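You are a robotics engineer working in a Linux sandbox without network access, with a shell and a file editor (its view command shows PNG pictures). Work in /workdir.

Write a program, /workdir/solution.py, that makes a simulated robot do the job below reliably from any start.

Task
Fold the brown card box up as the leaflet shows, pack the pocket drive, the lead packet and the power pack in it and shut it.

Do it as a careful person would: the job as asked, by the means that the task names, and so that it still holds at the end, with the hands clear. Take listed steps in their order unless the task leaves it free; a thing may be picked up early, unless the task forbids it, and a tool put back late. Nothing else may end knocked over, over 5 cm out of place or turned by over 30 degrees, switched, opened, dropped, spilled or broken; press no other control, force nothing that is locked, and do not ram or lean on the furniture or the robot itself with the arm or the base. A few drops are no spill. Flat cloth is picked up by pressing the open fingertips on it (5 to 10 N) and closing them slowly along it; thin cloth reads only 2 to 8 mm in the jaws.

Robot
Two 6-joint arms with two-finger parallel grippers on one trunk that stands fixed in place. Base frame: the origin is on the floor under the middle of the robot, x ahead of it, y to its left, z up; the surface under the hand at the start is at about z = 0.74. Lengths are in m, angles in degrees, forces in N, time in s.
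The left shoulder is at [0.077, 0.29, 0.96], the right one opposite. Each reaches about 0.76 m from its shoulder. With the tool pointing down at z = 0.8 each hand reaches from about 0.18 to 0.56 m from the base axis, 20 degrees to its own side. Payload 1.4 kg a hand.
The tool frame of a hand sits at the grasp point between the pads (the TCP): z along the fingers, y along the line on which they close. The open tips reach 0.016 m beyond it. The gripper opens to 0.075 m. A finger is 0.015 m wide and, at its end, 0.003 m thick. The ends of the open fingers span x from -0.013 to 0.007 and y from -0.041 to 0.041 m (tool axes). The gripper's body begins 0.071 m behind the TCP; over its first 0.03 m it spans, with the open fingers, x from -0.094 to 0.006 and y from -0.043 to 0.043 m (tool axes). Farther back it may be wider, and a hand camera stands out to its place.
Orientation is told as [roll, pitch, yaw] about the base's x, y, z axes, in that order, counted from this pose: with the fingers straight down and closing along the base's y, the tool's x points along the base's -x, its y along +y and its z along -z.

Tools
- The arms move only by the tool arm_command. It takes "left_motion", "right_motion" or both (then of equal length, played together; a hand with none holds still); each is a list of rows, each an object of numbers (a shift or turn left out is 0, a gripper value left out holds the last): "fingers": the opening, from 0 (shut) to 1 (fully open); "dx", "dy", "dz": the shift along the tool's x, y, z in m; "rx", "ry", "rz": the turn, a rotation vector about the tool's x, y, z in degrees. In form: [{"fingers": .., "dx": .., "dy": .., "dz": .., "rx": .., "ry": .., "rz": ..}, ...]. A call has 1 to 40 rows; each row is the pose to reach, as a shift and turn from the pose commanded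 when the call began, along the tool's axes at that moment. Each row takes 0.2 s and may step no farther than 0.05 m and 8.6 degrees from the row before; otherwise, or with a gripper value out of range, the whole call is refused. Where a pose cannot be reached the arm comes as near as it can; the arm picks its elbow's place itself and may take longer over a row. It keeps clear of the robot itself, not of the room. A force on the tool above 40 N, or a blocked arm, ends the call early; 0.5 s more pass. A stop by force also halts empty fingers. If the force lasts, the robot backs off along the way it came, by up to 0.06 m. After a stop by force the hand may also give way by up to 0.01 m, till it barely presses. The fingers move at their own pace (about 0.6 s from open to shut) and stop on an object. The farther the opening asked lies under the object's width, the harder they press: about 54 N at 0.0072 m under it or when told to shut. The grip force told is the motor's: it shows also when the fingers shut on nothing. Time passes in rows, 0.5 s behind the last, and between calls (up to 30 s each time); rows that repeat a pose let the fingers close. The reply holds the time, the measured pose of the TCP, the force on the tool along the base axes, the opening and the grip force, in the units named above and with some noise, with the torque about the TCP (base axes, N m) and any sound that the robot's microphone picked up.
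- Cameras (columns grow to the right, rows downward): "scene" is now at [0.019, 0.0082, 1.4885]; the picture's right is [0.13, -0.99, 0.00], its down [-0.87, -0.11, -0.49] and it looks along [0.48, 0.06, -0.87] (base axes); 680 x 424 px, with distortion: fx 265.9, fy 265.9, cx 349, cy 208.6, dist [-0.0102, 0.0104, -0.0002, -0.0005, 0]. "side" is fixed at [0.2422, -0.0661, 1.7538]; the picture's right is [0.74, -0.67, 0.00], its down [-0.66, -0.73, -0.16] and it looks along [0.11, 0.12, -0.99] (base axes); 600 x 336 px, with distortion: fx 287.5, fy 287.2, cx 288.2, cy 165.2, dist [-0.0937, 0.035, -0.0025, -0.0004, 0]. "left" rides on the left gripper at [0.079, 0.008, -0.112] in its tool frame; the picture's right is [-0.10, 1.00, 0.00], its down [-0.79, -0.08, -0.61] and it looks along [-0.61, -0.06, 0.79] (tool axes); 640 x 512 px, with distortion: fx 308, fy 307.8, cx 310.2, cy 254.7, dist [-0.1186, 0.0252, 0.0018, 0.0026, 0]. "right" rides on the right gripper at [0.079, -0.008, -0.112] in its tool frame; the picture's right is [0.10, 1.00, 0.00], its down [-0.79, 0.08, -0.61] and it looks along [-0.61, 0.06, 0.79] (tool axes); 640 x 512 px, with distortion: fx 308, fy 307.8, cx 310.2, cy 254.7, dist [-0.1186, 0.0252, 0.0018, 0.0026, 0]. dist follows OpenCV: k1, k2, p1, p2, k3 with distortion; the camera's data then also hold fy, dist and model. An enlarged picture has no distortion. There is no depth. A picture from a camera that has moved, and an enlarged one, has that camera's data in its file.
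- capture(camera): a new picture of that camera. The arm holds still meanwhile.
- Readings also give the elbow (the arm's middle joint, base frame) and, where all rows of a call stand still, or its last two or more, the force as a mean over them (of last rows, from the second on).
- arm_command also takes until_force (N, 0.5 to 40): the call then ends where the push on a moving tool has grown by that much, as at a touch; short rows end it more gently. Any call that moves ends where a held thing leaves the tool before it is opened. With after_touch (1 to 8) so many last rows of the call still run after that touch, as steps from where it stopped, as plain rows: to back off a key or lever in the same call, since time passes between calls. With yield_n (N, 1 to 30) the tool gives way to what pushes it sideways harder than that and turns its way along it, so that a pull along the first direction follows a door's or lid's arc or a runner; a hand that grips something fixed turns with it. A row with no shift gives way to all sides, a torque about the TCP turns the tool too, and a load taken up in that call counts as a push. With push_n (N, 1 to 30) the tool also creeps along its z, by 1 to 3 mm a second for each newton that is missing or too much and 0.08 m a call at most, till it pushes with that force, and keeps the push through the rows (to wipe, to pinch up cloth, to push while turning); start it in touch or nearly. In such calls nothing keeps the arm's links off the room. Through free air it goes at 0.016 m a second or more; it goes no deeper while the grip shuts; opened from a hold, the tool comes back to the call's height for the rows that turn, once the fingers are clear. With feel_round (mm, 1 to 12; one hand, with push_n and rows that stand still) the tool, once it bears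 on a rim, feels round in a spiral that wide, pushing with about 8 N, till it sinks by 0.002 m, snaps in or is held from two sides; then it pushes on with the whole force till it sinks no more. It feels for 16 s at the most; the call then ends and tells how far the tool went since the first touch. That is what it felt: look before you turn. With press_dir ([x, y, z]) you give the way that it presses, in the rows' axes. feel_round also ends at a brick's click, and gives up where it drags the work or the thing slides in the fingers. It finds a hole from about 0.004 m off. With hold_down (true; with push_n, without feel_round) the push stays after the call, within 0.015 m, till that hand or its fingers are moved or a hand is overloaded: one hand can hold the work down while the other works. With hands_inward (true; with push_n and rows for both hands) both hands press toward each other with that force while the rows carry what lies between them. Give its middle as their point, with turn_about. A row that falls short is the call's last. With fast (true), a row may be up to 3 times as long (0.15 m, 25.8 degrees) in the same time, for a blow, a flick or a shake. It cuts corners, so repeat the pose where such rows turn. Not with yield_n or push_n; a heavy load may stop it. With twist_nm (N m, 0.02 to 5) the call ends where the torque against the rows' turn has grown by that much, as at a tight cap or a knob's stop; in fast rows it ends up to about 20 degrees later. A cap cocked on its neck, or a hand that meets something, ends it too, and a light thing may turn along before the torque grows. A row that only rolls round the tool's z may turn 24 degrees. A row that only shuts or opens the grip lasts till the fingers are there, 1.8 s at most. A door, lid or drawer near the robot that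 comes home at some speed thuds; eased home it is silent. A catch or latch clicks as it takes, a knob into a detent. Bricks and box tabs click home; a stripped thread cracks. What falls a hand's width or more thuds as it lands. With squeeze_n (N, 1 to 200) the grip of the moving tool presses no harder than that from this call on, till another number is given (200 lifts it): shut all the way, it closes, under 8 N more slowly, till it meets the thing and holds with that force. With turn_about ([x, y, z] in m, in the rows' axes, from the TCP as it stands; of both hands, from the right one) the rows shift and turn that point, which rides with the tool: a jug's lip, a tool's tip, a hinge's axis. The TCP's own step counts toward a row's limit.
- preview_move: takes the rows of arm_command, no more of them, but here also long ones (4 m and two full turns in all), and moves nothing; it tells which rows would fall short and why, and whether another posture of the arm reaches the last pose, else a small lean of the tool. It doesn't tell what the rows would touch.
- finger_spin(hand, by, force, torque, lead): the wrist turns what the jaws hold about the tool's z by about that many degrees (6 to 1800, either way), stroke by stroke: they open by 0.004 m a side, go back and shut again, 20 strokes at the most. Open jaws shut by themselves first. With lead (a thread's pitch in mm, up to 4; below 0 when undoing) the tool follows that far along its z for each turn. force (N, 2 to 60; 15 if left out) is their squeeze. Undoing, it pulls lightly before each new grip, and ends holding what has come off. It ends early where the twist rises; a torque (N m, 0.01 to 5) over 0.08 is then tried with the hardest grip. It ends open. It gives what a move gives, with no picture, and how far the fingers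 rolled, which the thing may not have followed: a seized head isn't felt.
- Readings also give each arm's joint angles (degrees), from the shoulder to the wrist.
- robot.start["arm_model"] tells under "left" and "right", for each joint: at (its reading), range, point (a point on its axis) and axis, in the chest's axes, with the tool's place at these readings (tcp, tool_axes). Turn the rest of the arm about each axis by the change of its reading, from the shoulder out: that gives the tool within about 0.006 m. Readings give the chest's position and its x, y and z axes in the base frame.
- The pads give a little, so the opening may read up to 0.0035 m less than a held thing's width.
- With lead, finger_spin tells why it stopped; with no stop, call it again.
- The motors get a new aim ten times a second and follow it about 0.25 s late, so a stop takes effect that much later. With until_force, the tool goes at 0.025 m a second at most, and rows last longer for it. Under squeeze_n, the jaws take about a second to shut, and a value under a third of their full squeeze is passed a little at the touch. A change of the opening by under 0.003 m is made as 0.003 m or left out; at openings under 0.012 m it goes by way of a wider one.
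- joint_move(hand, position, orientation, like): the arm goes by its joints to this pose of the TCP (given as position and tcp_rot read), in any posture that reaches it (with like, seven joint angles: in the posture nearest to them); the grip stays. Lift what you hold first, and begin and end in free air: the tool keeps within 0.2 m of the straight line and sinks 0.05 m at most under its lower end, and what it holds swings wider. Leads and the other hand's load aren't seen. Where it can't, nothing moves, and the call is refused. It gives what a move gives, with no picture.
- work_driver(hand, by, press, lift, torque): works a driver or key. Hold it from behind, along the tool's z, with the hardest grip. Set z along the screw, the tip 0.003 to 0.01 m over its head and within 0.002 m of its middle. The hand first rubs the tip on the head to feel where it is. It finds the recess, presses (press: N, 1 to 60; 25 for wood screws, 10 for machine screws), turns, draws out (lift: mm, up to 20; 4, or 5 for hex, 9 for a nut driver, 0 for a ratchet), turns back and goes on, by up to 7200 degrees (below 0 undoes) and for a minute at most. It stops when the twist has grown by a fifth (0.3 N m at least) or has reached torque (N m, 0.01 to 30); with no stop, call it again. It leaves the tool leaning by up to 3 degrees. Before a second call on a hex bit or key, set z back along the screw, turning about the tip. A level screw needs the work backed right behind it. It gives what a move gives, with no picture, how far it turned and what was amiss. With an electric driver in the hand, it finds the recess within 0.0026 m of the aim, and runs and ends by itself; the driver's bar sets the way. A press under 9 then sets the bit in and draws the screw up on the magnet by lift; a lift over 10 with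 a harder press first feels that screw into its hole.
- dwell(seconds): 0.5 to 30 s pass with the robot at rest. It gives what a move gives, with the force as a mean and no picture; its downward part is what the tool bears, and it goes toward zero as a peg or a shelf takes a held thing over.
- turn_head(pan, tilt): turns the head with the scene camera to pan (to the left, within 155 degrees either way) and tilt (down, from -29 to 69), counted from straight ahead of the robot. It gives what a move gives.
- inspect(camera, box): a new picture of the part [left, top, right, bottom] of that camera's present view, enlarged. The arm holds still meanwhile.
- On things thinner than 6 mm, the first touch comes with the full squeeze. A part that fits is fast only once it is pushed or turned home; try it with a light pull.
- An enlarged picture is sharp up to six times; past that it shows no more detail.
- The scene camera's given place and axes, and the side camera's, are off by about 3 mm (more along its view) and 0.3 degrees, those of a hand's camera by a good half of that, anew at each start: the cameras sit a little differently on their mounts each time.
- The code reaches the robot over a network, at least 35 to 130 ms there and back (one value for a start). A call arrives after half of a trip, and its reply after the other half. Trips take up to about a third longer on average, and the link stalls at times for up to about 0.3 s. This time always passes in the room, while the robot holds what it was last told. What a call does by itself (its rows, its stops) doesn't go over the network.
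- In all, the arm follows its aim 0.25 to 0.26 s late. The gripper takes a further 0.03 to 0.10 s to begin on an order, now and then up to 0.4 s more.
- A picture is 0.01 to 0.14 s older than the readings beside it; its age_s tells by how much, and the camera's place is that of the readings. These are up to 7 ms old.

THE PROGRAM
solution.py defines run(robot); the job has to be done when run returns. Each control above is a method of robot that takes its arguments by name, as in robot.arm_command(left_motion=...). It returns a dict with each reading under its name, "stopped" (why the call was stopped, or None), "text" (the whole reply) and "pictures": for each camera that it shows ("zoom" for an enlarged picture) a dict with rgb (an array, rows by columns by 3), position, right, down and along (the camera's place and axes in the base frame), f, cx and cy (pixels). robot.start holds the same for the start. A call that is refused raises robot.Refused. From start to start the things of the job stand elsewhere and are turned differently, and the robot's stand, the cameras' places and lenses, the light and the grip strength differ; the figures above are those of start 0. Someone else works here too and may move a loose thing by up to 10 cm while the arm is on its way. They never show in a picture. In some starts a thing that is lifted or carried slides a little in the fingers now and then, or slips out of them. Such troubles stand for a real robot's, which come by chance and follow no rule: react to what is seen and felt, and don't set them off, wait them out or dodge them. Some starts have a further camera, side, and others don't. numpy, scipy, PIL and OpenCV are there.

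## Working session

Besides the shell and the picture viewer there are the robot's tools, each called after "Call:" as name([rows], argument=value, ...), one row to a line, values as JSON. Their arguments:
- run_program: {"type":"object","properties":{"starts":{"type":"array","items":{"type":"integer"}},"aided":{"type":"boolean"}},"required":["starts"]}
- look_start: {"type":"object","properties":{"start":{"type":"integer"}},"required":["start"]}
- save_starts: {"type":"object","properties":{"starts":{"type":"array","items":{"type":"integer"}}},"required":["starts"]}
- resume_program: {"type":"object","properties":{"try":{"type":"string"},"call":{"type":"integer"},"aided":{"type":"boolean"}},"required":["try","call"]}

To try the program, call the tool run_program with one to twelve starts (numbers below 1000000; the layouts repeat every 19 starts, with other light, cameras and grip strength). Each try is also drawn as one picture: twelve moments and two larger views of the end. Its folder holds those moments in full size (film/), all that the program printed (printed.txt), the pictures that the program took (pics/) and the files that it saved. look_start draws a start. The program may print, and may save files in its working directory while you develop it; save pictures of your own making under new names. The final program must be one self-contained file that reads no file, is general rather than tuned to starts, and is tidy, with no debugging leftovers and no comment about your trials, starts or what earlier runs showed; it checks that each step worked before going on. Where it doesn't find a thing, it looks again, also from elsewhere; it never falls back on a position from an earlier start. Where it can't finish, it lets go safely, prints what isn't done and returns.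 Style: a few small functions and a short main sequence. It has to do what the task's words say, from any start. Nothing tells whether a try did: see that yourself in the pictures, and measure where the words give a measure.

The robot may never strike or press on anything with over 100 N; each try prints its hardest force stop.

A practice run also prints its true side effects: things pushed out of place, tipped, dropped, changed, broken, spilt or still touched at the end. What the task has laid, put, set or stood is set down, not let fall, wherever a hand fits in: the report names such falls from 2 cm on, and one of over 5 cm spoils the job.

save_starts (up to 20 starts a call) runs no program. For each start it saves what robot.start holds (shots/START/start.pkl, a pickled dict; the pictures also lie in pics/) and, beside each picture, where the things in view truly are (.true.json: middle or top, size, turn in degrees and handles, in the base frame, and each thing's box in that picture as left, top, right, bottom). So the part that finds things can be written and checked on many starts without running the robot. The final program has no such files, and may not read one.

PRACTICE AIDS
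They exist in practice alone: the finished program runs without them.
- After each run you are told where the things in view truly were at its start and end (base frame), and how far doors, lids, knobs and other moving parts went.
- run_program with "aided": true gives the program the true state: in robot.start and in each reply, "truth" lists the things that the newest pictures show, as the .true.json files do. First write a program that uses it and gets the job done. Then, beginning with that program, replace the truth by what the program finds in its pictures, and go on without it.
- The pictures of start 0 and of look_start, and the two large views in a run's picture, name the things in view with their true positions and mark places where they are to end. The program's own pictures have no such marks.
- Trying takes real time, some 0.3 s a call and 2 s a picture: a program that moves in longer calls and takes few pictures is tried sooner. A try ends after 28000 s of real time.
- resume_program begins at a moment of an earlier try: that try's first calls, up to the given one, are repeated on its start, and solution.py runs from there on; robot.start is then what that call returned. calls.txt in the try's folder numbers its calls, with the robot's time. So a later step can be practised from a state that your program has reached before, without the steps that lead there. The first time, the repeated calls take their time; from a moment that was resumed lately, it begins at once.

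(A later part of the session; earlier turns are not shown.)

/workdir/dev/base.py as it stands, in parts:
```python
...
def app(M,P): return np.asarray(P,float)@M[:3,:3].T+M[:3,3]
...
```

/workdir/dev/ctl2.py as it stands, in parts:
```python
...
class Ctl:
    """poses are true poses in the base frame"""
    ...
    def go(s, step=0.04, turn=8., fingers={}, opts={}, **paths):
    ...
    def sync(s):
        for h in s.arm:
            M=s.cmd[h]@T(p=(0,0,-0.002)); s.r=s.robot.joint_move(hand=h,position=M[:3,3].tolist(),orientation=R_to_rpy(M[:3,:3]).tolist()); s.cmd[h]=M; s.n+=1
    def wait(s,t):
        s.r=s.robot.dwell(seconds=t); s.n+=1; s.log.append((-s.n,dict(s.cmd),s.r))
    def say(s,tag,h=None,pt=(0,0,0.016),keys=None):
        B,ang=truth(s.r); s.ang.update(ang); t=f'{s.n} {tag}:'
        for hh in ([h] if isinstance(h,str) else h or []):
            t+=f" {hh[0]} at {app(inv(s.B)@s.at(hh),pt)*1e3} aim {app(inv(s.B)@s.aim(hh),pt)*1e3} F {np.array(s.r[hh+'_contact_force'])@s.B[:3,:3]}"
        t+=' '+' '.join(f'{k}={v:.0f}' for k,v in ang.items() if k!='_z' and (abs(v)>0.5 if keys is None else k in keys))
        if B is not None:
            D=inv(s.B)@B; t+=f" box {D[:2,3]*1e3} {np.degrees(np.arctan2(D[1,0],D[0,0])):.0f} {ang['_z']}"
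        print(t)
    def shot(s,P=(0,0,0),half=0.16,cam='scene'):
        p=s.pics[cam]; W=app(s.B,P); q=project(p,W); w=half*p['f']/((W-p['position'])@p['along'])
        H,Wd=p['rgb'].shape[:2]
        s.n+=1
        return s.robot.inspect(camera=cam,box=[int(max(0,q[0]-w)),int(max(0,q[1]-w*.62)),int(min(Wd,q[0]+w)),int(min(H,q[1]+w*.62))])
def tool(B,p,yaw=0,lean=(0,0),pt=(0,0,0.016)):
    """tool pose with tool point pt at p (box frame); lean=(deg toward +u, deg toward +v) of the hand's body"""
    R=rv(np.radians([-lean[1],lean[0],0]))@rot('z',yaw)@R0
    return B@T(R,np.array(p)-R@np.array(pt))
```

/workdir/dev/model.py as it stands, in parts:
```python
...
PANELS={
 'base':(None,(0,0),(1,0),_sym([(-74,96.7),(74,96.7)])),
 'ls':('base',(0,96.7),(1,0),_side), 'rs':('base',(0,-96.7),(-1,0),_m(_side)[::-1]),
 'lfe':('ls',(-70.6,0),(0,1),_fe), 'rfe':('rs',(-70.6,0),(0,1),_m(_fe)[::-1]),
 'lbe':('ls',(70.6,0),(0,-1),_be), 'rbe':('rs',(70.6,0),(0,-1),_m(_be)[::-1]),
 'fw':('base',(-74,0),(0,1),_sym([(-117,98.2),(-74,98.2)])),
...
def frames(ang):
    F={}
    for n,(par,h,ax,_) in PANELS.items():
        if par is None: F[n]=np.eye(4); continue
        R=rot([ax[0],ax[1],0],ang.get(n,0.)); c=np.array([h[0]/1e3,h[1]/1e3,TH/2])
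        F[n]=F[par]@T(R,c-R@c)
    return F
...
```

```bash
cd /workdir; cat > dev/skills.py <<'E'
from ctl2 import *
from model import frames,PANELS
TIP=(0,0,0.016)
def unit(a): a=np.asarray(a,float); return a/np.linalg.norm(a)
def hold(c,h,p,lean,F=20,yaw=0):
    H=lambda z: tool(c.B,[*p,z],yaw,lean)
    c.go(**{h:H(0.07)},fingers={h:0}); c.go(**{h:H(0.012)},step=0.02)
    c.go(**{h:[H(0.004),H(0.003),(H(0.002),np.array([0,0,-F]),TIP)]},step=0.003,turn=1.5)
def unhold(c,h,p,lean,yaw=0):
    H=lambda z: tool(c.B,[*p,z],yaw,lean)
    c.go(**{h:H(0.003)},step=0.008); c.go(**{h:H(0.09)})
class Edge:
    def __init__(s,c,h,panel,pt,n,yaw0=0,w=0.04):
        s.c,s.h,s.panel,s.pt,s.n,s.w=c,h,panel,np.array([*pt,0.]),unit([*n,0]),w
        y=np.degrees(np.arctan2(-s.n[0],s.n[1])); s.yaw=(y-yaw0+90)%180-90+yaw0
        sg=np.sign(np.array([-np.sin(np.radians(s.yaw)),np.cos(np.radians(s.yaw))])@s.n[:2]); s.A=(0.002,sg*(w/2+0.001),0.016)
    def pose(s,a=0,out=0,z=0,lean=15,N=0,Fz=0,Ft=0):
        F=frames({s.panel:a})[s.panel]; n=F[:3,:3]@s.n
        M=tool(s.c.B,app(F,s.pt)+s.n*out+[0,0,z],s.yaw,s.n[:2]*lean,s.A)
        return (M,s.c.B[:3,:3]@(-N*n+[0,0,Fz]+Ft*F[:3,2]),s.A)
    def engage(s,N,lean=15):
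        c,h=s.c,s.h
        c.go(**{h:s.pose(0,0.007,0.06,lean)},fingers={h:s.w/0.075}); c.go(**{h:s.pose(0,0.007,0.008,lean)},step=0.02)
        c.go(**{h:[s.pose(0,0.006,0.002,lean),s.pose(0,0.005,0,lean,0,-3),s.pose(0,0,0,lean,3,-4),s.pose(0,0,0,lean,N,-4)]},step=0.008)
E
cat > solution.py <<'E'
import sys; sys.path.insert(0,'/workdir/dev')
from skills import *
def run(robot):
    c=Ctl(robot,pickle.load(open('/workdir/dev/cal0.pkl','rb'))); B=c.B; c.pics=robot.start['pictures']
    c.sync(); c.shot()
    hold(c,'left',(0,0),(0,30),22)
    for panel,pt,n,N,yaw0,Ft in (('rfe',(-0.1262,-0.116),(-1,0),7,-90,1.5),('rbe',(0.111,-0.1328),(0.46,-0.89),7,0,1.5),('rs',(0,-0.1394),(0,-1),13,0,6)):
        e=Edge(c,'right',panel,pt,n,yaw0); e.engage(N); c.say(panel,'right',e.A)
        for a in (8,16,25,35,45,55,65):
            c.go(right=e.pose(a,N=N,Ft=Ft*min(1,a/30)),step=0.006); c.say(f'  {a}','right',e.A,keys=[panel,'rs'])
        c.go(right=e.pose(a,0.025,0),step=0.03); c.say('rel')
        c.go(right=e.pose(a,0.025,0.04),step=0.03)
E
```

```text
(no output)
```

Call:
run_program(starts=[0], aided=true)

```text
start 0: the program ran to its end; ended at 47 s after 42 calls; force stops 0; side effects: kit box is still touched; picture: runs/012_start0/film.png
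truly, at the start (base frame, m): brown card box middle [0.368, 0.021, 0.741], turned -106.0 degrees; pocket drive middle [0.368, -0.213, 0.748], turned 147.0 degrees; brown card box inside top [0.37, 0.02, 0.743], turned -106.0 degrees; lead packet middle [0.513, -0.221, 0.751], turned 63.0 degrees; power pack middle [0.315, 0.229, 0.753], turned -51.0 degrees; brown card box left front ear middle [0.307, 0.161, 0.741], turned to -0.0 degrees (shut 90.0, open 0.0); brown card box front wall middle [0.276, 0.047, 0.741], turned to -0.0 degrees (shut 90.0, open 0.0); brown card box wall top middle [0.252, 0.054, 0.741], turned to -0.0 degrees (shut 90.0, open 0.0); brown card box left side middle [0.401, 0.134, 0.741], turned to 0.0 degrees (shut 90.0, open 0.0); brown card box inner wall middle [0.229, 0.061, 0.741], turned to 0.0 degrees (shut 90.0, open 0.0); brown card box right side middle [0.336, -0.093, 0.741], turned to 0.0 degrees (shut 90.0, open 0.0); brown card box right back ear middle [0.427, -0.119, 0.741], turned to 0.0 degrees (shut 90.0, open 0.0); brown card box right front ear middle [0.242, -0.065, 0.741], turned to -0.0 degrees (shut 90.0, open 0.0); brown card box left back ear middle [0.492, 0.108, 0.741], turned to 0.0 degrees (shut 90.0, open 0.0); brown card box right lid wing middle [0.52, -0.135, 0.741], turned to 0.0 degrees (shut 90.0, open 0.0); brown card box back wall middle [0.46, -0.006, 0.741], turned to -0.0 degrees (shut 90.0, open 0.0)
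truly, at the end (base frame, m): brown card box middle [0.372, 0.026, 0.741], turned -106.0 degrees; pocket drive middle [0.368, -0.213, 0.748], turned 147.0 degrees; brown card box inside top [0.373, 0.026, 0.743], turned -106.0 degrees; lead packet middle [0.513, -0.221, 0.751], turned 63.0 degrees; power pack middle [0.315, 0.229, 0.753], turned -51.0 degrees; brown card box front wall middle [0.28, 0.053, 0.742], turned to 0.1 degrees (shut 90.0, open 0.0); brown card box right side middle [0.338, -0.087, 0.742], turned to 0.0 degrees (shut 90.0, open 0.0); brown card box back wall middle [0.463, -0.001, 0.741], turned to 0.0 degrees (shut 90.0, open 0.0); brown card box left side middle [0.405, 0.14, 0.742], turned to 0.0 degrees (shut 90.0, open 0.0); brown card box wall top middle [0.256, 0.06, 0.742], turned to -0.0 degrees (shut 90.0, open 0.0); brown card box right back ear middle [0.428, -0.113, 0.749], turned to 18.3 degrees (shut 90.0, open 0.0); brown card box right front ear middle [0.244, -0.059, 0.742], turned to 0.0 degrees (shut 90.0, open 0.0); brown card box inner wall middle [0.232, 0.067, 0.742], turned to -0.0 degrees (shut 90.0, open 0.0); brown card box left front ear middle [0.311, 0.167, 0.742], turned to 0.0 degrees (shut 90.0, open 0.0); brown card box left back ear middle [0.496, 0.113, 0.742], turned to 0.0 degrees (shut 90.0, open 0.0); brown card box lid middle [0.55, -0.026, 0.742], turned to -0.0 degrees (shut 90.0, open 0.0)
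truly, parts that move: brown card box left front ear turns from 90 (shut) to 0 (open) degrees: -0 at the start, -0 to -0 on the way, 0 at the end; brown card box front wall turns from 90 (shut) to 0 (open) degrees: -0 at the start, -0 to 0.1 on the way, 0.1 at the end; brown card box wall top turns from 90 (shut) to 0 (open) degrees: -0 at the start, -0 to -0 on the way, -0 at the end; brown card box left side turns from 90 (shut) to 0 (open) degrees: 0 at the start, 0 to 0 on the way, 0 at the end; brown card box inner wall turns from 90 (shut) to 0 (open) degrees: 0 at the start, 0 to 0 on the way, -0 at the end; brown card box right side turns from 90 (shut) to 0 (open) degrees: 0 at the start, 0 to 11.4 on the way, 0 at the end; brown card box right back ear turns from 90 (shut) to 0 (open) degrees: 0 at the start, 0 to 45.7 on the way, 18.3 at the end; brown card box right front ear turns from 90 (shut) to 0 (open) degrees: -0 at the start, -0 to -0 on the way, 0 at the end
x [0. 0.] 0 (0.741, 0)
   unreachable right 0.1425 [ 55.    6.5 141.   25.3 105.4 118. ]
16   65: r at [ -99.7 -153.8   42.5] aim [-101.1 -153.    44.3] F [ 0.3  0.4 -1.4] rfe=-0 rs=0 box [0. 0.] 0 (0.741, 0)
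   unreachable right 0.1625 [ 60.4   5.  142.5  26.7 106.  118. ]
   ! right None ["row 1 (row 1: the arm would meet the robot's body; short by 0.006 m and 1.0 degrees)"]
17 rel:  box [0. 0.] 0 (0.741, 0)
   unreachable right 0.1622 [ 60.3  -1.7 137.8  38.1 106.1 118. ]
   ! right None ["row 1 (row 1: the arm would meet the robot's body; short by 0.021 m and 2.0 degrees)"]
21 rbe: r at [ 111.5 -130.1    1.4] aim [ 102.7 -113.6    1.3] F [ 5.1 -5.5 -0.1]  box [0. 0.] 0 (0.741, 0)
22   8: r at [ 111.1 -130.2    5.8] aim [ 101.  -112.4    9.6] F [ 3.7 -5.8 -1.2] rbe=4 rs=1 box [0. 0.] 0 (0.741, 0)
23   16: r at [ 110.4 -129.8   12.2] aim [  99.7 -112.5   15.1] F [ 5.2 -2.8 -1.6] rbe=11 rs=3 box [0. 0.] 0 (0.741, 0)
24   25: r at [ 109.  -129.3   18.2] aim [  97.2 -112.6   21.2] F [ 6.3 -3.   0.1] rbe=17 rs=4 box [0. 0.] 0 (0.741, 0)
25   35: r at [ 107.  -128.7   23.6] aim [  93.8 -112.8   27.2] F [ 5.5 -3.4  0.8] rbe=24 rs=5 box [0. 0.] 0 (0.741, 0)
26   45: r at [ 104.  -127.8   29.4] aim [  90.5 -112.9   32.2] F [ 2.8 -5.9 -0.2] rbe=31 rs=6 box [0. 0.] 0 (0.741, 0)
27   55: r at [ 100.6 -127.1   34.1] aim [  86.8 -112.8   36.4] F [ 7.9 -2.3  2.3] rbe=38 rs=6 box [0. 0.] 0 (0.741, 0)
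28   65: r at [  95.6 -126.4   39. ] aim [  82.8 -112.7   39.6] F [ 6.5 -3.2  2.8] rbe=46 rs=7 box [0. 0.] 0 (0.741, 0)
29 rel: rbe=18 rs=1 box [0. 0.] 0 (0.741, 0)
33 rs: r at [   2.  -136.6    2.1] aim [ 14.3 -93.3  11.8] F [ -2.3 -13.8   6. ] rbe=18 box [0. 0.] 0 (0.741, 0)
34   8: r at [   2.5 -130.3    7.4] aim [ 13.6 -89.9  20.3] F [ 3.1 -7.2 -3.5] rs=6 box [2.5 5.9] 0 (0.741, 0)
35   16: r at [   2.9 -129.8   11.4] aim [ 13.8 -88.   26.4] F [ 0.2 -9.7 -2.8] rs=11 box [2.5 5.9] 0 (0.741, 0)
36   25: r at [ 13.4 -88.9  32.1] aim [ 14.3 -84.3  33.3] F [ 1.3 -0.4 -1.6] rs=0 box [2.5 5.9] 0 (0.741, 0)
37   35: r at [ 15.7 -82.8  39. ] aim [ 14.6 -81.2  39.1] F [ 1.3 -0.1 -1. ] rs=0 box [2.5 5.9] 0 (0.741, 0)
38   45: r at [ 14.1 -81.2  43.5] aim [ 14.3 -80.7  42.4] F [ 2.6  1.5 -2.2] rs=0 box [2.5 5.9] 0 (0.741, 0)
39   55: r at [ 13.7 -81.5  45.2] aim [ 13.5 -80.8  44.3] F [-1.3 -2.8  1.4] rs=0 box [2.5 5.9] 0 (0.741, 0)
40   65: r at [ 13.1 -81.7  47.5] aim [ 12.4 -81.4  44.9] F [-1.7 -1.8 -0.5] rs=0 box [2.5 5.9] 0 (0.741, 0)
41 rel: rbe=18 box [2.5 5.9] 0 (0.741, 0)
```

```bash
cd /workdir
cat > solution.py <<'E'
import sys; sys.path.insert(0,'/workdir/dev')
from skills import *
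def run(robot):
    c=Ctl(robot,pickle.load(open('/workdir/dev/cal0.pkl','rb'))); B=c.B; c.pics=robot.start['pictures']
    c.sync(); c.shot()
    hold(c,'left',(-0.02,0),(0,30),22)
    e=Edge(c,'right','rbe',(0.111,-0.1328),(0.46,-0.89)); e.engage(7); c.say('e','right',e.A)
    c.go(right=[e.pose(a,N=7,Ft=1.5*min(1,a/30)) for a in (8,16,25,35,45,55,65,75)],step=0.006); c.say('up','right',e.A)
    c.go(right=e.pose(75,0.025,0),step=0.03); c.say('rel')
    c.wait(5); c.say('5s')
    if c.ang['rbe']<12: return
    P=(0,0.003,0.016)
    def E(a,r,dz=0):
        a=np.radians(a); return tool(B,[0.0706+r*np.cos(a)+0.0013*np.sin(a),-0.119,0.0013+r*np.sin(a)+dz],75,(20,-10),(0,-0.003,0.016))
    c.go(right=E(3,0.07,0.07),fingers={'right':0}); c.go(right=[E(6,0.07),E(6,0.042)],step=0.01)
    c.shot((0.08,-0.11,0.02),0.12)
    for tgt,t in ((80,0),(80,0),(80,10),(100,0),(120,0),(120,10),(140,0),(160,0)):
        c.go(right=[E(a,0.04) for a in range(20,tgt+1,10)]+[E(tgt,0.04)],step=0.01)
        c.say(f'push {tgt} {t}','right',P)
        if t: c.wait(t)
        c.go(right=[E(a,0.04) for a in range(tgt,9,-10)],step=0.01); c.say('   rel',keys=['rbe','rs'])
        c.wait(8); c.say('   8s',keys=['rbe'])
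    c.wait(30); c.say('   30s',keys=['rbe'])
E
```

```text
(no output)
```

Call:
run_program(starts=[0], aided=true)

```text
start 0: the program ran to its end; ended at 192 s after 42 calls; force stops 0; side effects: kit box is still touched; picture: runs/013_start0/film.png
truly, at the start (base frame, m): brown card box middle [0.368, 0.021, 0.741], turned -106.0 degrees; pocket drive middle [0.368, -0.213, 0.748], turned 147.0 degrees; brown card box inside top [0.37, 0.02, 0.743], turned -106.0 degrees; lead packet middle [0.513, -0.221, 0.751], turned 63.0 degrees; power pack middle [0.315, 0.229, 0.753], turned -51.0 degrees; brown card box left front ear middle [0.307, 0.161, 0.741], turned to -0.0 degrees (shut 90.0, open 0.0); brown card box front wall middle [0.276, 0.047, 0.741], turned to -0.0 degrees (shut 90.0, open 0.0); brown card box wall top middle [0.252, 0.054, 0.741], turned to -0.0 degrees (shut 90.0, open 0.0); brown card box left side middle [0.401, 0.134, 0.741], turned to 0.0 degrees (shut 90.0, open 0.0); brown card box inner wall middle [0.229, 0.061, 0.741], turned to 0.0 degrees (shut 90.0, open 0.0); brown card box right side middle [0.336, -0.093, 0.741], turned to 0.0 degrees (shut 90.0, open 0.0); brown card box right back ear middle [0.427, -0.119, 0.741], turned to 0.0 degrees (shut 90.0, open 0.0); brown card box right front ear middle [0.242, -0.065, 0.741], turned to -0.0 degrees (shut 90.0, open 0.0); brown card box left back ear middle [0.492, 0.108, 0.741], turned to 0.0 degrees (shut 90.0, open 0.0); brown card box right lid wing middle [0.52, -0.135, 0.741], turned to 0.0 degrees (shut 90.0, open 0.0); brown card box back wall middle [0.46, -0.006, 0.741], turned to -0.0 degrees (shut 90.0, open 0.0)
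truly, at the end (base frame, m): brown card box middle [0.369, 0.021, 0.741], turned -106.0 degrees; pocket drive middle [0.368, -0.213, 0.748], turned 147.0 degrees; brown card box inside top [0.37, 0.02, 0.743], turned -106.0 degrees; lead packet middle [0.513, -0.221, 0.751], turned 63.0 degrees; power pack middle [0.315, 0.229, 0.753], turned -51.0 degrees; brown card box right back ear middle [0.405, -0.112, 0.766], turned to 88.2 degrees (shut 90.0, open 0.0); brown card box front wall middle [0.277, 0.047, 0.741], turned to 0.0 degrees (shut 90.0, open 0.0); brown card box right lid wing middle [0.52, -0.135, 0.741], turned to 0.0 degrees (shut 90.0, open 0.0); brown card box wall top middle [0.253, 0.054, 0.741], turned to -0.0 degrees (shut 90.0, open 0.0); brown card box right side middle [0.336, -0.093, 0.742], turned to 0.1 degrees (shut 90.0, open 0.0); brown card box left side middle [0.401, 0.135, 0.741], turned to 0.0 degrees (shut 90.0, open 0.0); brown card box back wall middle [0.461, -0.006, 0.741], turned to 0.0 degrees (shut 90.0, open 0.0); brown card box inner wall middle [0.229, 0.061, 0.741], turned to -0.0 degrees (shut 90.0, open 0.0); brown card box left front ear middle [0.307, 0.161, 0.742], turned to -0.0 degrees (shut 90.0, open 0.0); brown card box lid middle [0.548, -0.031, 0.741], turned to -0.0 degrees (shut 90.0, open 0.0); brown card box right front ear middle [0.242, -0.065, 0.742], turned to -0.0 degrees (shut 90.0, open 0.0)
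truly, parts that move: brown card box left front ear turns from 90 (shut) to 0 (open) degrees: -0 at the start, -0 to -0 on the way, -0 at the end; brown card box front wall turns from 90 (shut) to 0 (open) degrees: -0 at the start, -0 to -0 on the way, 0 at the end; brown card box wall top turns from 90 (shut) to 0 (open) degrees: -0 at the start, -0 to -0 on the way, -0 at the end; brown card box left side turns from 90 (shut) to 0 (open) degrees: 0 at the start, 0 to 0 on the way, 0 at the end; brown card box inner wall turns from 90 (shut) to 0 (open) degrees: 0 at the start, 0 to 0 on the way, -0 at the end; brown card box right side turns from 90 (shut) to 0 (open) degrees: 0 at the start, 0 to 6.4 on the way, 0.1 at the end; brown card box right back ear turns from 90 (shut) to 0 (open) degrees: 0 at the start, 0 to 164.7 on the way, 88.2 at the end; brown card box right front ear turns from 90 (shut) to 0 (open) degrees: -0 at the start, -0 to -0 on the way, -0 at the end
9 e: r at [ 110.5 -130.8    0.8] aim [ 102.7 -113.6    1.3] F [ 6.9 -2.1  2.5]  box [0. 0.] 0 (0.741, 0)
10 up: r at [  93.4 -127.    40. ] aim [  78.5 -112.4   41.7] F [ 7.7 -3.2  3.1] rbe=49 rs=6 box [0. 0.] 0 (0.741, 0)
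11 rel: rbe=20 rs=1 box [0. 0.] 0 (0.741, 0)
12 5s: rbe=20 rs=1 box [0. 0.] 0 (0.741, 0)
16 push 80 0: r at [  77.3 -118.9   40.8] aim [  73.4 -117.6   42.9] F [ 3.3  1.3 -1. ] rbe=84 box [0. 0.] 0 (0.741, 0)
17    rel: rbe=45 rs=0 box [0. 0.] 0 (0.741, 0)
18    8s: rbe=45 box [0. 0.] 0 (0.741, 0)
19 push 80 0: r at [  76.5 -118.3   41.5] aim [  73.4 -117.7   42.9] F [ 3.9  2.  -1.9] rbe=85 box [0. 0.] 0 (0.741, 0)
20    rel: rbe=46 rs=0 box [0. 0.] 0 (0.741, 0)
21    8s: rbe=46 box [0. 0.] 0 (0.741, 0)
22 push 80 10: r at [  76.1 -118.4   41. ] aim [  73.4 -117.7   42.9] F [ 3.2  1.4 -1.2] rbe=86 box [0. 0.] 0 (0.741, 0)
24    rel: rbe=50 rs=0 box [0. 0.] 0 (0.741, 0)
25    8s: rbe=50 box [0. 0.] 0 (0.741, 0)
26 push 100 0: r at [  63.1 -118.6   41.7] aim [  59.5 -117.7   42.9] F [ 3.4  1.4 -0.1] rbe=105 box [0. 0.] 0 (0.741, 0)
27    rel: rbe=55 rs=0 box [0. 0.] 0 (0.741, 0)
28    8s: rbe=54 box [0. 0.] 0 (0.741, 0)
29 push 120 0: r at [  49.1 -117.6   35.8] aim [  46.3 -117.6   38.2] F [ 1.9  0.6 -0.7] rbe=127 box [0. 0.] 0 (0.741, 0)
30    rel: rbe=65 rs=0 box [0. 0.] 0 (0.741, 0)
31    8s: rbe=65 box [0. 0.] 0 (0.741, 0)
32 push 120 10: r at [  47.4 -117.5   37.3] aim [  46.3 -117.6   38.2] F [ 4.5  4.7 -1.3] rbe=128 box [1.  0.3] 0 (0.741, 0)
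34    rel: rbe=76 rs=0 box [1.  0.3] 0 (0.741, 0)
35    8s: rbe=76 box [1.  0.3] 0 (0.741, 0)
36 push 140 0: r at [  37.1 -118.    28.3] aim [  35.4 -117.6   29.3] F [2.4 1.1 0.4] rbe=146 box [1.  0.3] 0 (0.741, 0)
37    rel: rbe=81 rs=0 box [1.  0.3] 0 (0.741, 0)
38    8s: rbe=81 box [1.  0.3] 0 (0.741, 0)
39 push 160 0: r at [  27.9 -117.8   17.1] aim [  28.1 -117.6   17.2] F [0.4 0.1 1. ] rbe=165 box [1.  0.3] 0 (0.741, 0)
40    rel: rbe=88 rs=0 box [1.  0.3] 0 (0.741, 0)
41    8s: rbe=88 box [1.  0.3] 0 (0.741, 0)
42    30s: rbe=88 box [1.  0.3] 0 (0.741, 0)
```

```bash
cd /workdir; ls; ls dev runs; cat solution.py
```

```text
dev
last.sh
pics
runs
shots
solution.py
start0
dev:
__pycache__
arm.py
base.py
cal0.pkl
ctl.py
ctl2.py
kin.py
model.py
skills.py

runs:
002_start0
003_start13
004_start13
005_start0
006_start0
007_start0
008_start0
009_start0
010_start0
011_start0
012_start0
013_start0
import sys; sys.path.insert(0,'/workdir/dev')
from skills import *
def run(robot):
    c=Ctl(robot,pickle.load(open('/workdir/dev/cal0.pkl','rb'))); B=c.B; c.pics=robot.start['pictures']
    c.sync(); c.shot()
    hold(c,'left',(-0.02,0),(0,30),22)
    e=Edge(c,'right','rbe',(0.111,-0.1328),(0.46,-0.89)); e.engage(7); c.say('e','right',e.A)
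    c.go(right=[e.pose(a,N=7,Ft=1.5*min(1,a/30)) for a in (8,16,25,35,45,55,65,75)],step=0.006); c.say('up','right',e.A)
    c.go(right=e.pose(75,0.025,0),step=0.03); c.say('rel')
    c.wait(5); c.say('5s')
    if c.ang['rbe']<12: return
    P=(0,0.003,0.016)
    def E(a,r,dz=0):
        a=np.radians(a); return tool(B,[0.0706+r*np.cos(a)+0.0013*np.sin(a),-0.119,0.0013+r*np.sin(a)+dz],75,(20,-10),(0,-0.003,0.016))
    c.go(right=E(3,0.07,0.07),fingers={'right':0}); c.go(right=[E(6,0.07),E(6,0.042)],step=0.01)
    c.shot((0.08,-0.11,0.02),0.12)
    for tgt,t in ((80,0),(80,0),(80,10),(100,0),(120,0),(120,10),(140,0),(160,0)):
        c.go(right=[E(a,0.04) for a in range(20,tgt+1,10)]+[E(tgt,0.04)],step=0.01)
        c.say(f'push {tgt} {t}','right',P)
        if t: c.wait(t)
        c.go(right=[E(a,0.04) for a in range(tgt,9,-10)],step=0.01); c.say('   rel',keys=['rbe','rs'])
        c.wait(8); c.say('   8s',keys=['rbe'])
    c.wait(30); c.say('   30s',keys=['rbe'])
```

```bash
cd /workdir/dev; cat base.py model.py arm.py
```

```text
import numpy as np, cv2, pickle, os, sys, time
from scipy.spatial.transform import Rotation as Rot
R0 = np.diag([-1., 1., -1.])
def rot(axis, deg):
    a = {'x':[1,0,0],'y':[0,1,0],'z':[0,0,1]}[axis] if isinstance(axis,str) else axis
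    a=np.asarray(a,float)
    return Rot.from_rotvec(np.radians(deg)*a/np.linalg.norm(a)).as_matrix()
def rpy_to_R(rpy): return Rot.from_euler('xyz', rpy, degrees=True).as_matrix() @ R0
def R_to_rpy(R): return Rot.from_matrix(R @ R0.T).as_euler('xyz', degrees=True)
def T(R=np.eye(3), p=(0,0,0)):
    M=np.eye(4); M[:3,:3]=R; M[:3,3]=p; return M
def inv(M): return T(M[:3,:3].T, -M[:3,:3].T@M[:3,3])
def app(M,P): return np.asarray(P,float)@M[:3,:3].T+M[:3,3]
def cam_pose(p): return T(np.array([p['right'],p['down'],p['along']],float).T, p['position'])
def project(p, P, M=None):
    M = cam_pose(p) if M is None else M
    c=(np.asarray(P,float)-M[:3,3])@M[:3,:3]
    x,y=c[...,0]/c[...,2],c[...,1]/c[...,2]
    if p.get('dist') is not None:
        k1,k2,p1,p2,k3=p['dist']; r=x*x+y*y; g=1+r*(k1+r*(k2+r*k3))
        x,y=x*g+2*p1*x*y+p2*(r+2*x*x), y*g+p1*(r+2*y*y)+2*p2*x*y
    return np.stack([p['f']*x+p['cx'], p.get('fy',p['f'])*y+p['cy']],-1)
def load_pic(path):
    import json
    p=json.load(open(path[:-4]+'.json')); p['rgb']=cv2.imread(path)[:,:,::-1].copy(); return p
def rectify(p, B, z, ur, vr, res, M=None):
    u=np.arange(ur[1],ur[0],-res); v=np.arange(vr[1],vr[0],-res)
    U,V=np.meshgrid(u,v,indexing='ij')
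    q=project(p, app(B,np.stack([U,V,np.full_like(U,z)],-1)),M).astype(np.float32)
    return cv2.remap(p['rgb'],q[...,0],q[...,1],cv2.INTER_CUBIC)
from base import *
TH=0.0026
def _m(P): return [(u,-v) for u,v in P]
def _sym(P): return P+_m(P)[::-1]
# name: parent, hinge point (u,v), hinge axis, outline (mm)
_side=[(-70.6,96.7),(-71.4,99.8),(-71.4,139.4),(71.4,139.4),(71.4,99.8),(70.6,96.7)]
_fe=[(-70.6,99.8),(-126.2,99.8),(-126.2,127.8),(-106,137.8),(-70.6,137.8)]
_be=[(70.6,99.8),(70.6,137.8),(101.6,137.8),(121.4,127.5),(121.4,99.8)]
_wing=[(123.5,92),(125.5,100),(131.5,108),(143,116.5),(161.5,126.6),(234.7,126.6),(247.5,92)]
PANELS={
 'base':(None,(0,0),(1,0),_sym([(-74,96.7),(74,96.7)])),
 'ls':('base',(0,96.7),(1,0),_side), 'rs':('base',(0,-96.7),(-1,0),_m(_side)[::-1]),
 'lfe':('ls',(-70.6,0),(0,1),_fe), 'rfe':('rs',(-70.6,0),(0,1),_m(_fe)[::-1]),
 'lbe':('ls',(70.6,0),(0,-1),_be), 'rbe':('rs',(70.6,0),(0,-1),_m(_be)[::-1]),
 'fw':('base',(-74,0),(0,1),_sym([(-117,98.2),(-74,98.2)])),
 'wt':('fw',(-116.5,0),(0,1),_sym([(-124,93.6),(-117,93.8)])),
 'iw':('wt',(-123.8,0),(0,1),_sym([(-164.5,36),(-167.5,38),(-167.5,69),(-164.5,71),(-164.5,91),(-124,93.6)])),
 'bw':('base',(74,0),(0,-1),_sym([(74,96.6),(117.2,96.6)])),
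 'lid':('bw',(116.5,0),(0,-1),_sym([(117.2,93),(254.6,93)])),
 'lw':('lid',(0,92),(1,0),_wing), 'rw':('lid',(0,-92),(-1,0),_m(_wing)[::-1]),
 'flap':('lid',(253.7,0),(0,-1),_sym([(254,86.4),(289.4,75.6)])),
}
def frames(ang):
    F={}
    for n,(par,h,ax,_) in PANELS.items():
        if par is None: F[n]=np.eye(4); continue
        R=rot([ax[0],ax[1],0],ang.get(n,0.)); c=np.array([h[0]/1e3,h[1]/1e3,TH/2])
        F[n]=F[par]@T(R,c-R@c)
    return F
def flat_outline(step=0.004):
    """points and outward normals of the flat blank's free edges"""
    polys={n:np.array(v[3],np.float32) for n,v in PANELS.items()}
    P,N=[],[]
    for n,Q in polys.items():
        for a,b in zip(Q,np.roll(Q,-1,0)):
            L=np.linalg.norm(b-a); k=int(L/1e3/step)
            if k<1: continue
            nn=np.array([-(b-a)[1],(b-a)[0]])/L
            for s in (np.arange(k)+.5)/k:
                p=a+(b-a)*s
                if any(cv2.pointPolygonTest(W,tuple(map(float,p+nn*d)),False)>=0 for W in polys.values() for d in (2,5,8)): continue
                P.append([*p/1e3,0]); N.append([*nn,0])
    return np.array(P),np.array(N)
def redness(rgb):
    g=cv2.GaussianBlur(rgb.astype(np.float32),(0,0),0.8)
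    return (g[...,0]-g[...,1])/(g[...,0]+g[...,1]+30)
def sample(img,q):
    return cv2.remap(img,q[...,0].astype(np.float32),q[...,1].astype(np.float32),cv2.INTER_LINEAR,borderMode=cv2.BORDER_CONSTANT,borderValue=float('nan'))
def twist(x): return T(Rot.from_rotvec(x[3:]).as_matrix(),x[:3])
OUT=flat_outline()
def fit_flat(p,C,ranges=(40,30,20,12,8,5,4,4)):
    """C: camera pose in the box frame; returns refined pose"""
    a=redness(p['rgb']); P0,N0=OUT
    for R in ranges:
        P=P0.copy(); P[:,2]=np.where(((C[:3,3]-P)*N0).sum(1)>0,TH*0.5,TH)
        front=(P-C[:3,3])@C[:3,2]>0.03
        c=(P-C[:3,3])@C[:3,:3]; front&=np.hypot(c[:,0],c[:,1])<1.5*c[:,2]
        q=project(p,P,C); t=project(p,P+np.cross([0,0,1],N0)*1e-3,C)-q
        n=np.stack([-t[:,1],t[:,0]],1); n/=np.linalg.norm(n,axis=1)[:,None]
        n*=np.sign((n*(project(p,P+N0*1e-3,C)-q)).sum(1))[:,None]
        s=np.arange(-R-4,R+4.1,0.5); prof=sample(a,q[:,None]+n[:,None]*s[None,:,None])
        ins,out=prof[:,:-12],prof[:,12:]
        sc=np.nan_to_num(np.minimum(ins-0.02,-out+0.0),nan=-1)
        g=np.nan_to_num(prof[:,4:-8]-prof[:,8:-4],nan=-1)
        g=np.where(sc>0.01,g,-1)*(1-0.3*(s[6:-6]/R)**2)
        k=g.argmax(1); i=np.arange(len(k)); ok=(g[i,k]>0.025)&front&(k>0)&(k<g.shape[1]-1)
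        kk=np.clip(k,1,g.shape[1]-2); y0,y1,y2=g[i,kk-1],g[i,kk],g[i,kk+1]
        d=s[6:-6][k]+np.where((y0>0)&(y2>0),0.25*(y0-y2)/np.minimum(y0-2*y1+y2,-1e-6),0)
        if ok.sum()<15: return C,0,9
        tgt=q+n*d[:,None]; P,n,tgt=P[ok],n[ok],tgt[ok]
        for it in range(4):
            f=lambda x:((project(p,P,C@twist(x))-tgt)*n).sum(1)
            r=f(np.zeros(6)); J=np.stack([(f(e*1e-5)-r)/1e-5 for e in np.eye(6)],1)
            w=1/(1+(r/(R/5))**2)
            pri=np.diag([1/0.002**2]*3+[1/0.1**2]*3)*(R/10)**2 if R>8 else np.eye(6)*1e-3
            x=-np.linalg.solve(J.T@(J*w[:,None])+pri,J.T@(w*r)); C=C@twist(x)
    inl=np.abs(r)<1.2
    fit_flat.info=J[inl].T@J[inl]
    return C,int(inl.sum()),float(np.sqrt(np.mean(r[inl]**2)))
def draw(p,C,ang={},scale=1,col=(255,0,255),gamma=0.8):
    im=cv2.resize(((p['rgb']/255.)**gamma*255).astype(np.uint8),None,fx=scale,fy=scale,interpolation=cv2.INTER_CUBIC)
    F=frames(ang)
    for n,v in PANELS.items():
        Q=np.array(v[3])/1e3; Q=np.concatenate([np.linspace(a,b,6) for a,b in zip(Q,np.roll(Q,-1,0))])
        P=app(F[n],np.c_[Q,np.full(len(Q),TH/2)]); c=(P-C[:3,3])@C[:3,:3]
        if (np.hypot(c[:,0],c[:,1])>2*c[:,2]).any(): continue
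        q=(project(p,P,C)+.5)*scale-.5
        cv2.polylines(im,[(q*16).astype(np.int32)],True,col,1,cv2.LINE_AA,4)
    return im
from base import *
IDX=[0,1,3,4,5,6]
def rv(w):
    return cv2.Rodrigues(np.asarray(w,float).reshape(3,1))[0]
def logR(R): return Rot.from_matrix(R).as_rotvec()
def twist(x): return T(rv(x[3:]),x[:3])
def diff(A,B): return np.r_[A[:3,3]-B[:3,3],logR(A[:3,:3]@B[:3,:3].T)]
class Arm:
    PRIOR=np.r_[[0.02,0.02,0.02,0.06,0.02,0.02], [0.002]*3,[0.01]*3, [0.012]*3,[0.01]*3, [0.003,0.003,0.008,0.015]]
    def __init__(s,m,chest=(0,0,0.96)):
        s.q0=np.radians(m['at'])[IDX]; s.pt=np.array(m['point'])[IDX]+chest; s.ax=np.array(m['axis'])[IDX]
        s.ax/=np.linalg.norm(s.ax,axis=1)[:,None]
        s.rng=np.radians(m['range'])[IDX]
        U,_,V=np.linalg.svd(np.array(m['tool_axes']).T)
        s.M0=T(U@V,np.array(m['tcp'])+chest); s.x=np.zeros(22); s.q=s.q0.copy(); s.data=[]
    def fk(s,q):
        R=np.eye(3); t=np.zeros(3); pts=np.empty((6,3)); axs=np.empty((6,3))
        for i in range(6):
            pts[i]=R@s.pt[i]+t; axs[i]=R@s.ax[i]
            R=R@rv(s.ax[i]*(q[i]-s.q0[i])); t=pts[i]-R@s.pt[i]
        return T(R,t)@s.M0,pts,axs
    def true(s,q,x=None):
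        x=s.x if x is None else x
        M,p,a=s.fk(q)
        com=np.array([(p[1]+p[2])/2,(p[2]+p[3])/2,p[4],app(M,[-0.044,0,-0.09])]); w=np.array([14,10,9,9.])
        dq=x[:6].copy()
        for j in range(1,5):
            d=w[j-1:]@(com[j-1:]-p[j]); dq[j]+=x[17+j]*(d[0]*a[j][1]-d[1]*a[j][0])
        return T(p=p[0])@twist(x[12:18])@T(p=-p[0])@s.fk(q+dq)[0]@twist(x[6:12])
    def ik(s,M,q=None,true=True,it=40):
        q=(s.q if q is None else q).copy(); W=np.array([1,1,1,.2,.2,.2])
        for _ in range(it):
            A,p,a=s.fk(q); J=np.vstack([np.cross(a,A[:3,3]-p).T,a.T])*W[:,None]
            e=diff(M,s.true(q) if true else A)*W
            if np.linalg.norm(e)<3e-5: break
            dq=np.linalg.solve(J.T@J+1e-5*np.eye(6),J.T@e)
            q=np.clip(q+dq/max(1,np.abs(dq).max()/0.35),s.rng[:,0],s.rng[:,1])
        return q,np.linalg.norm(e)
    def fit(s):
        W=np.array([1,1,1,.2,.2,.2])/0.0006
        f=lambda x:np.r_[np.concatenate([diff(s.true(q,x),M)*W for q,M in s.data]),x/s.PRIOR]
        for _ in range(3):
            r=f(s.x); J=np.stack([(f(s.x+e*1e-5)-r)/1e-5 for e in np.eye(len(s.x))],1)
            s.x=s.x-np.linalg.lstsq(J,r,rcond=None)[0]
        return f(s.x)[:-22].reshape(-1,6)/W
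```

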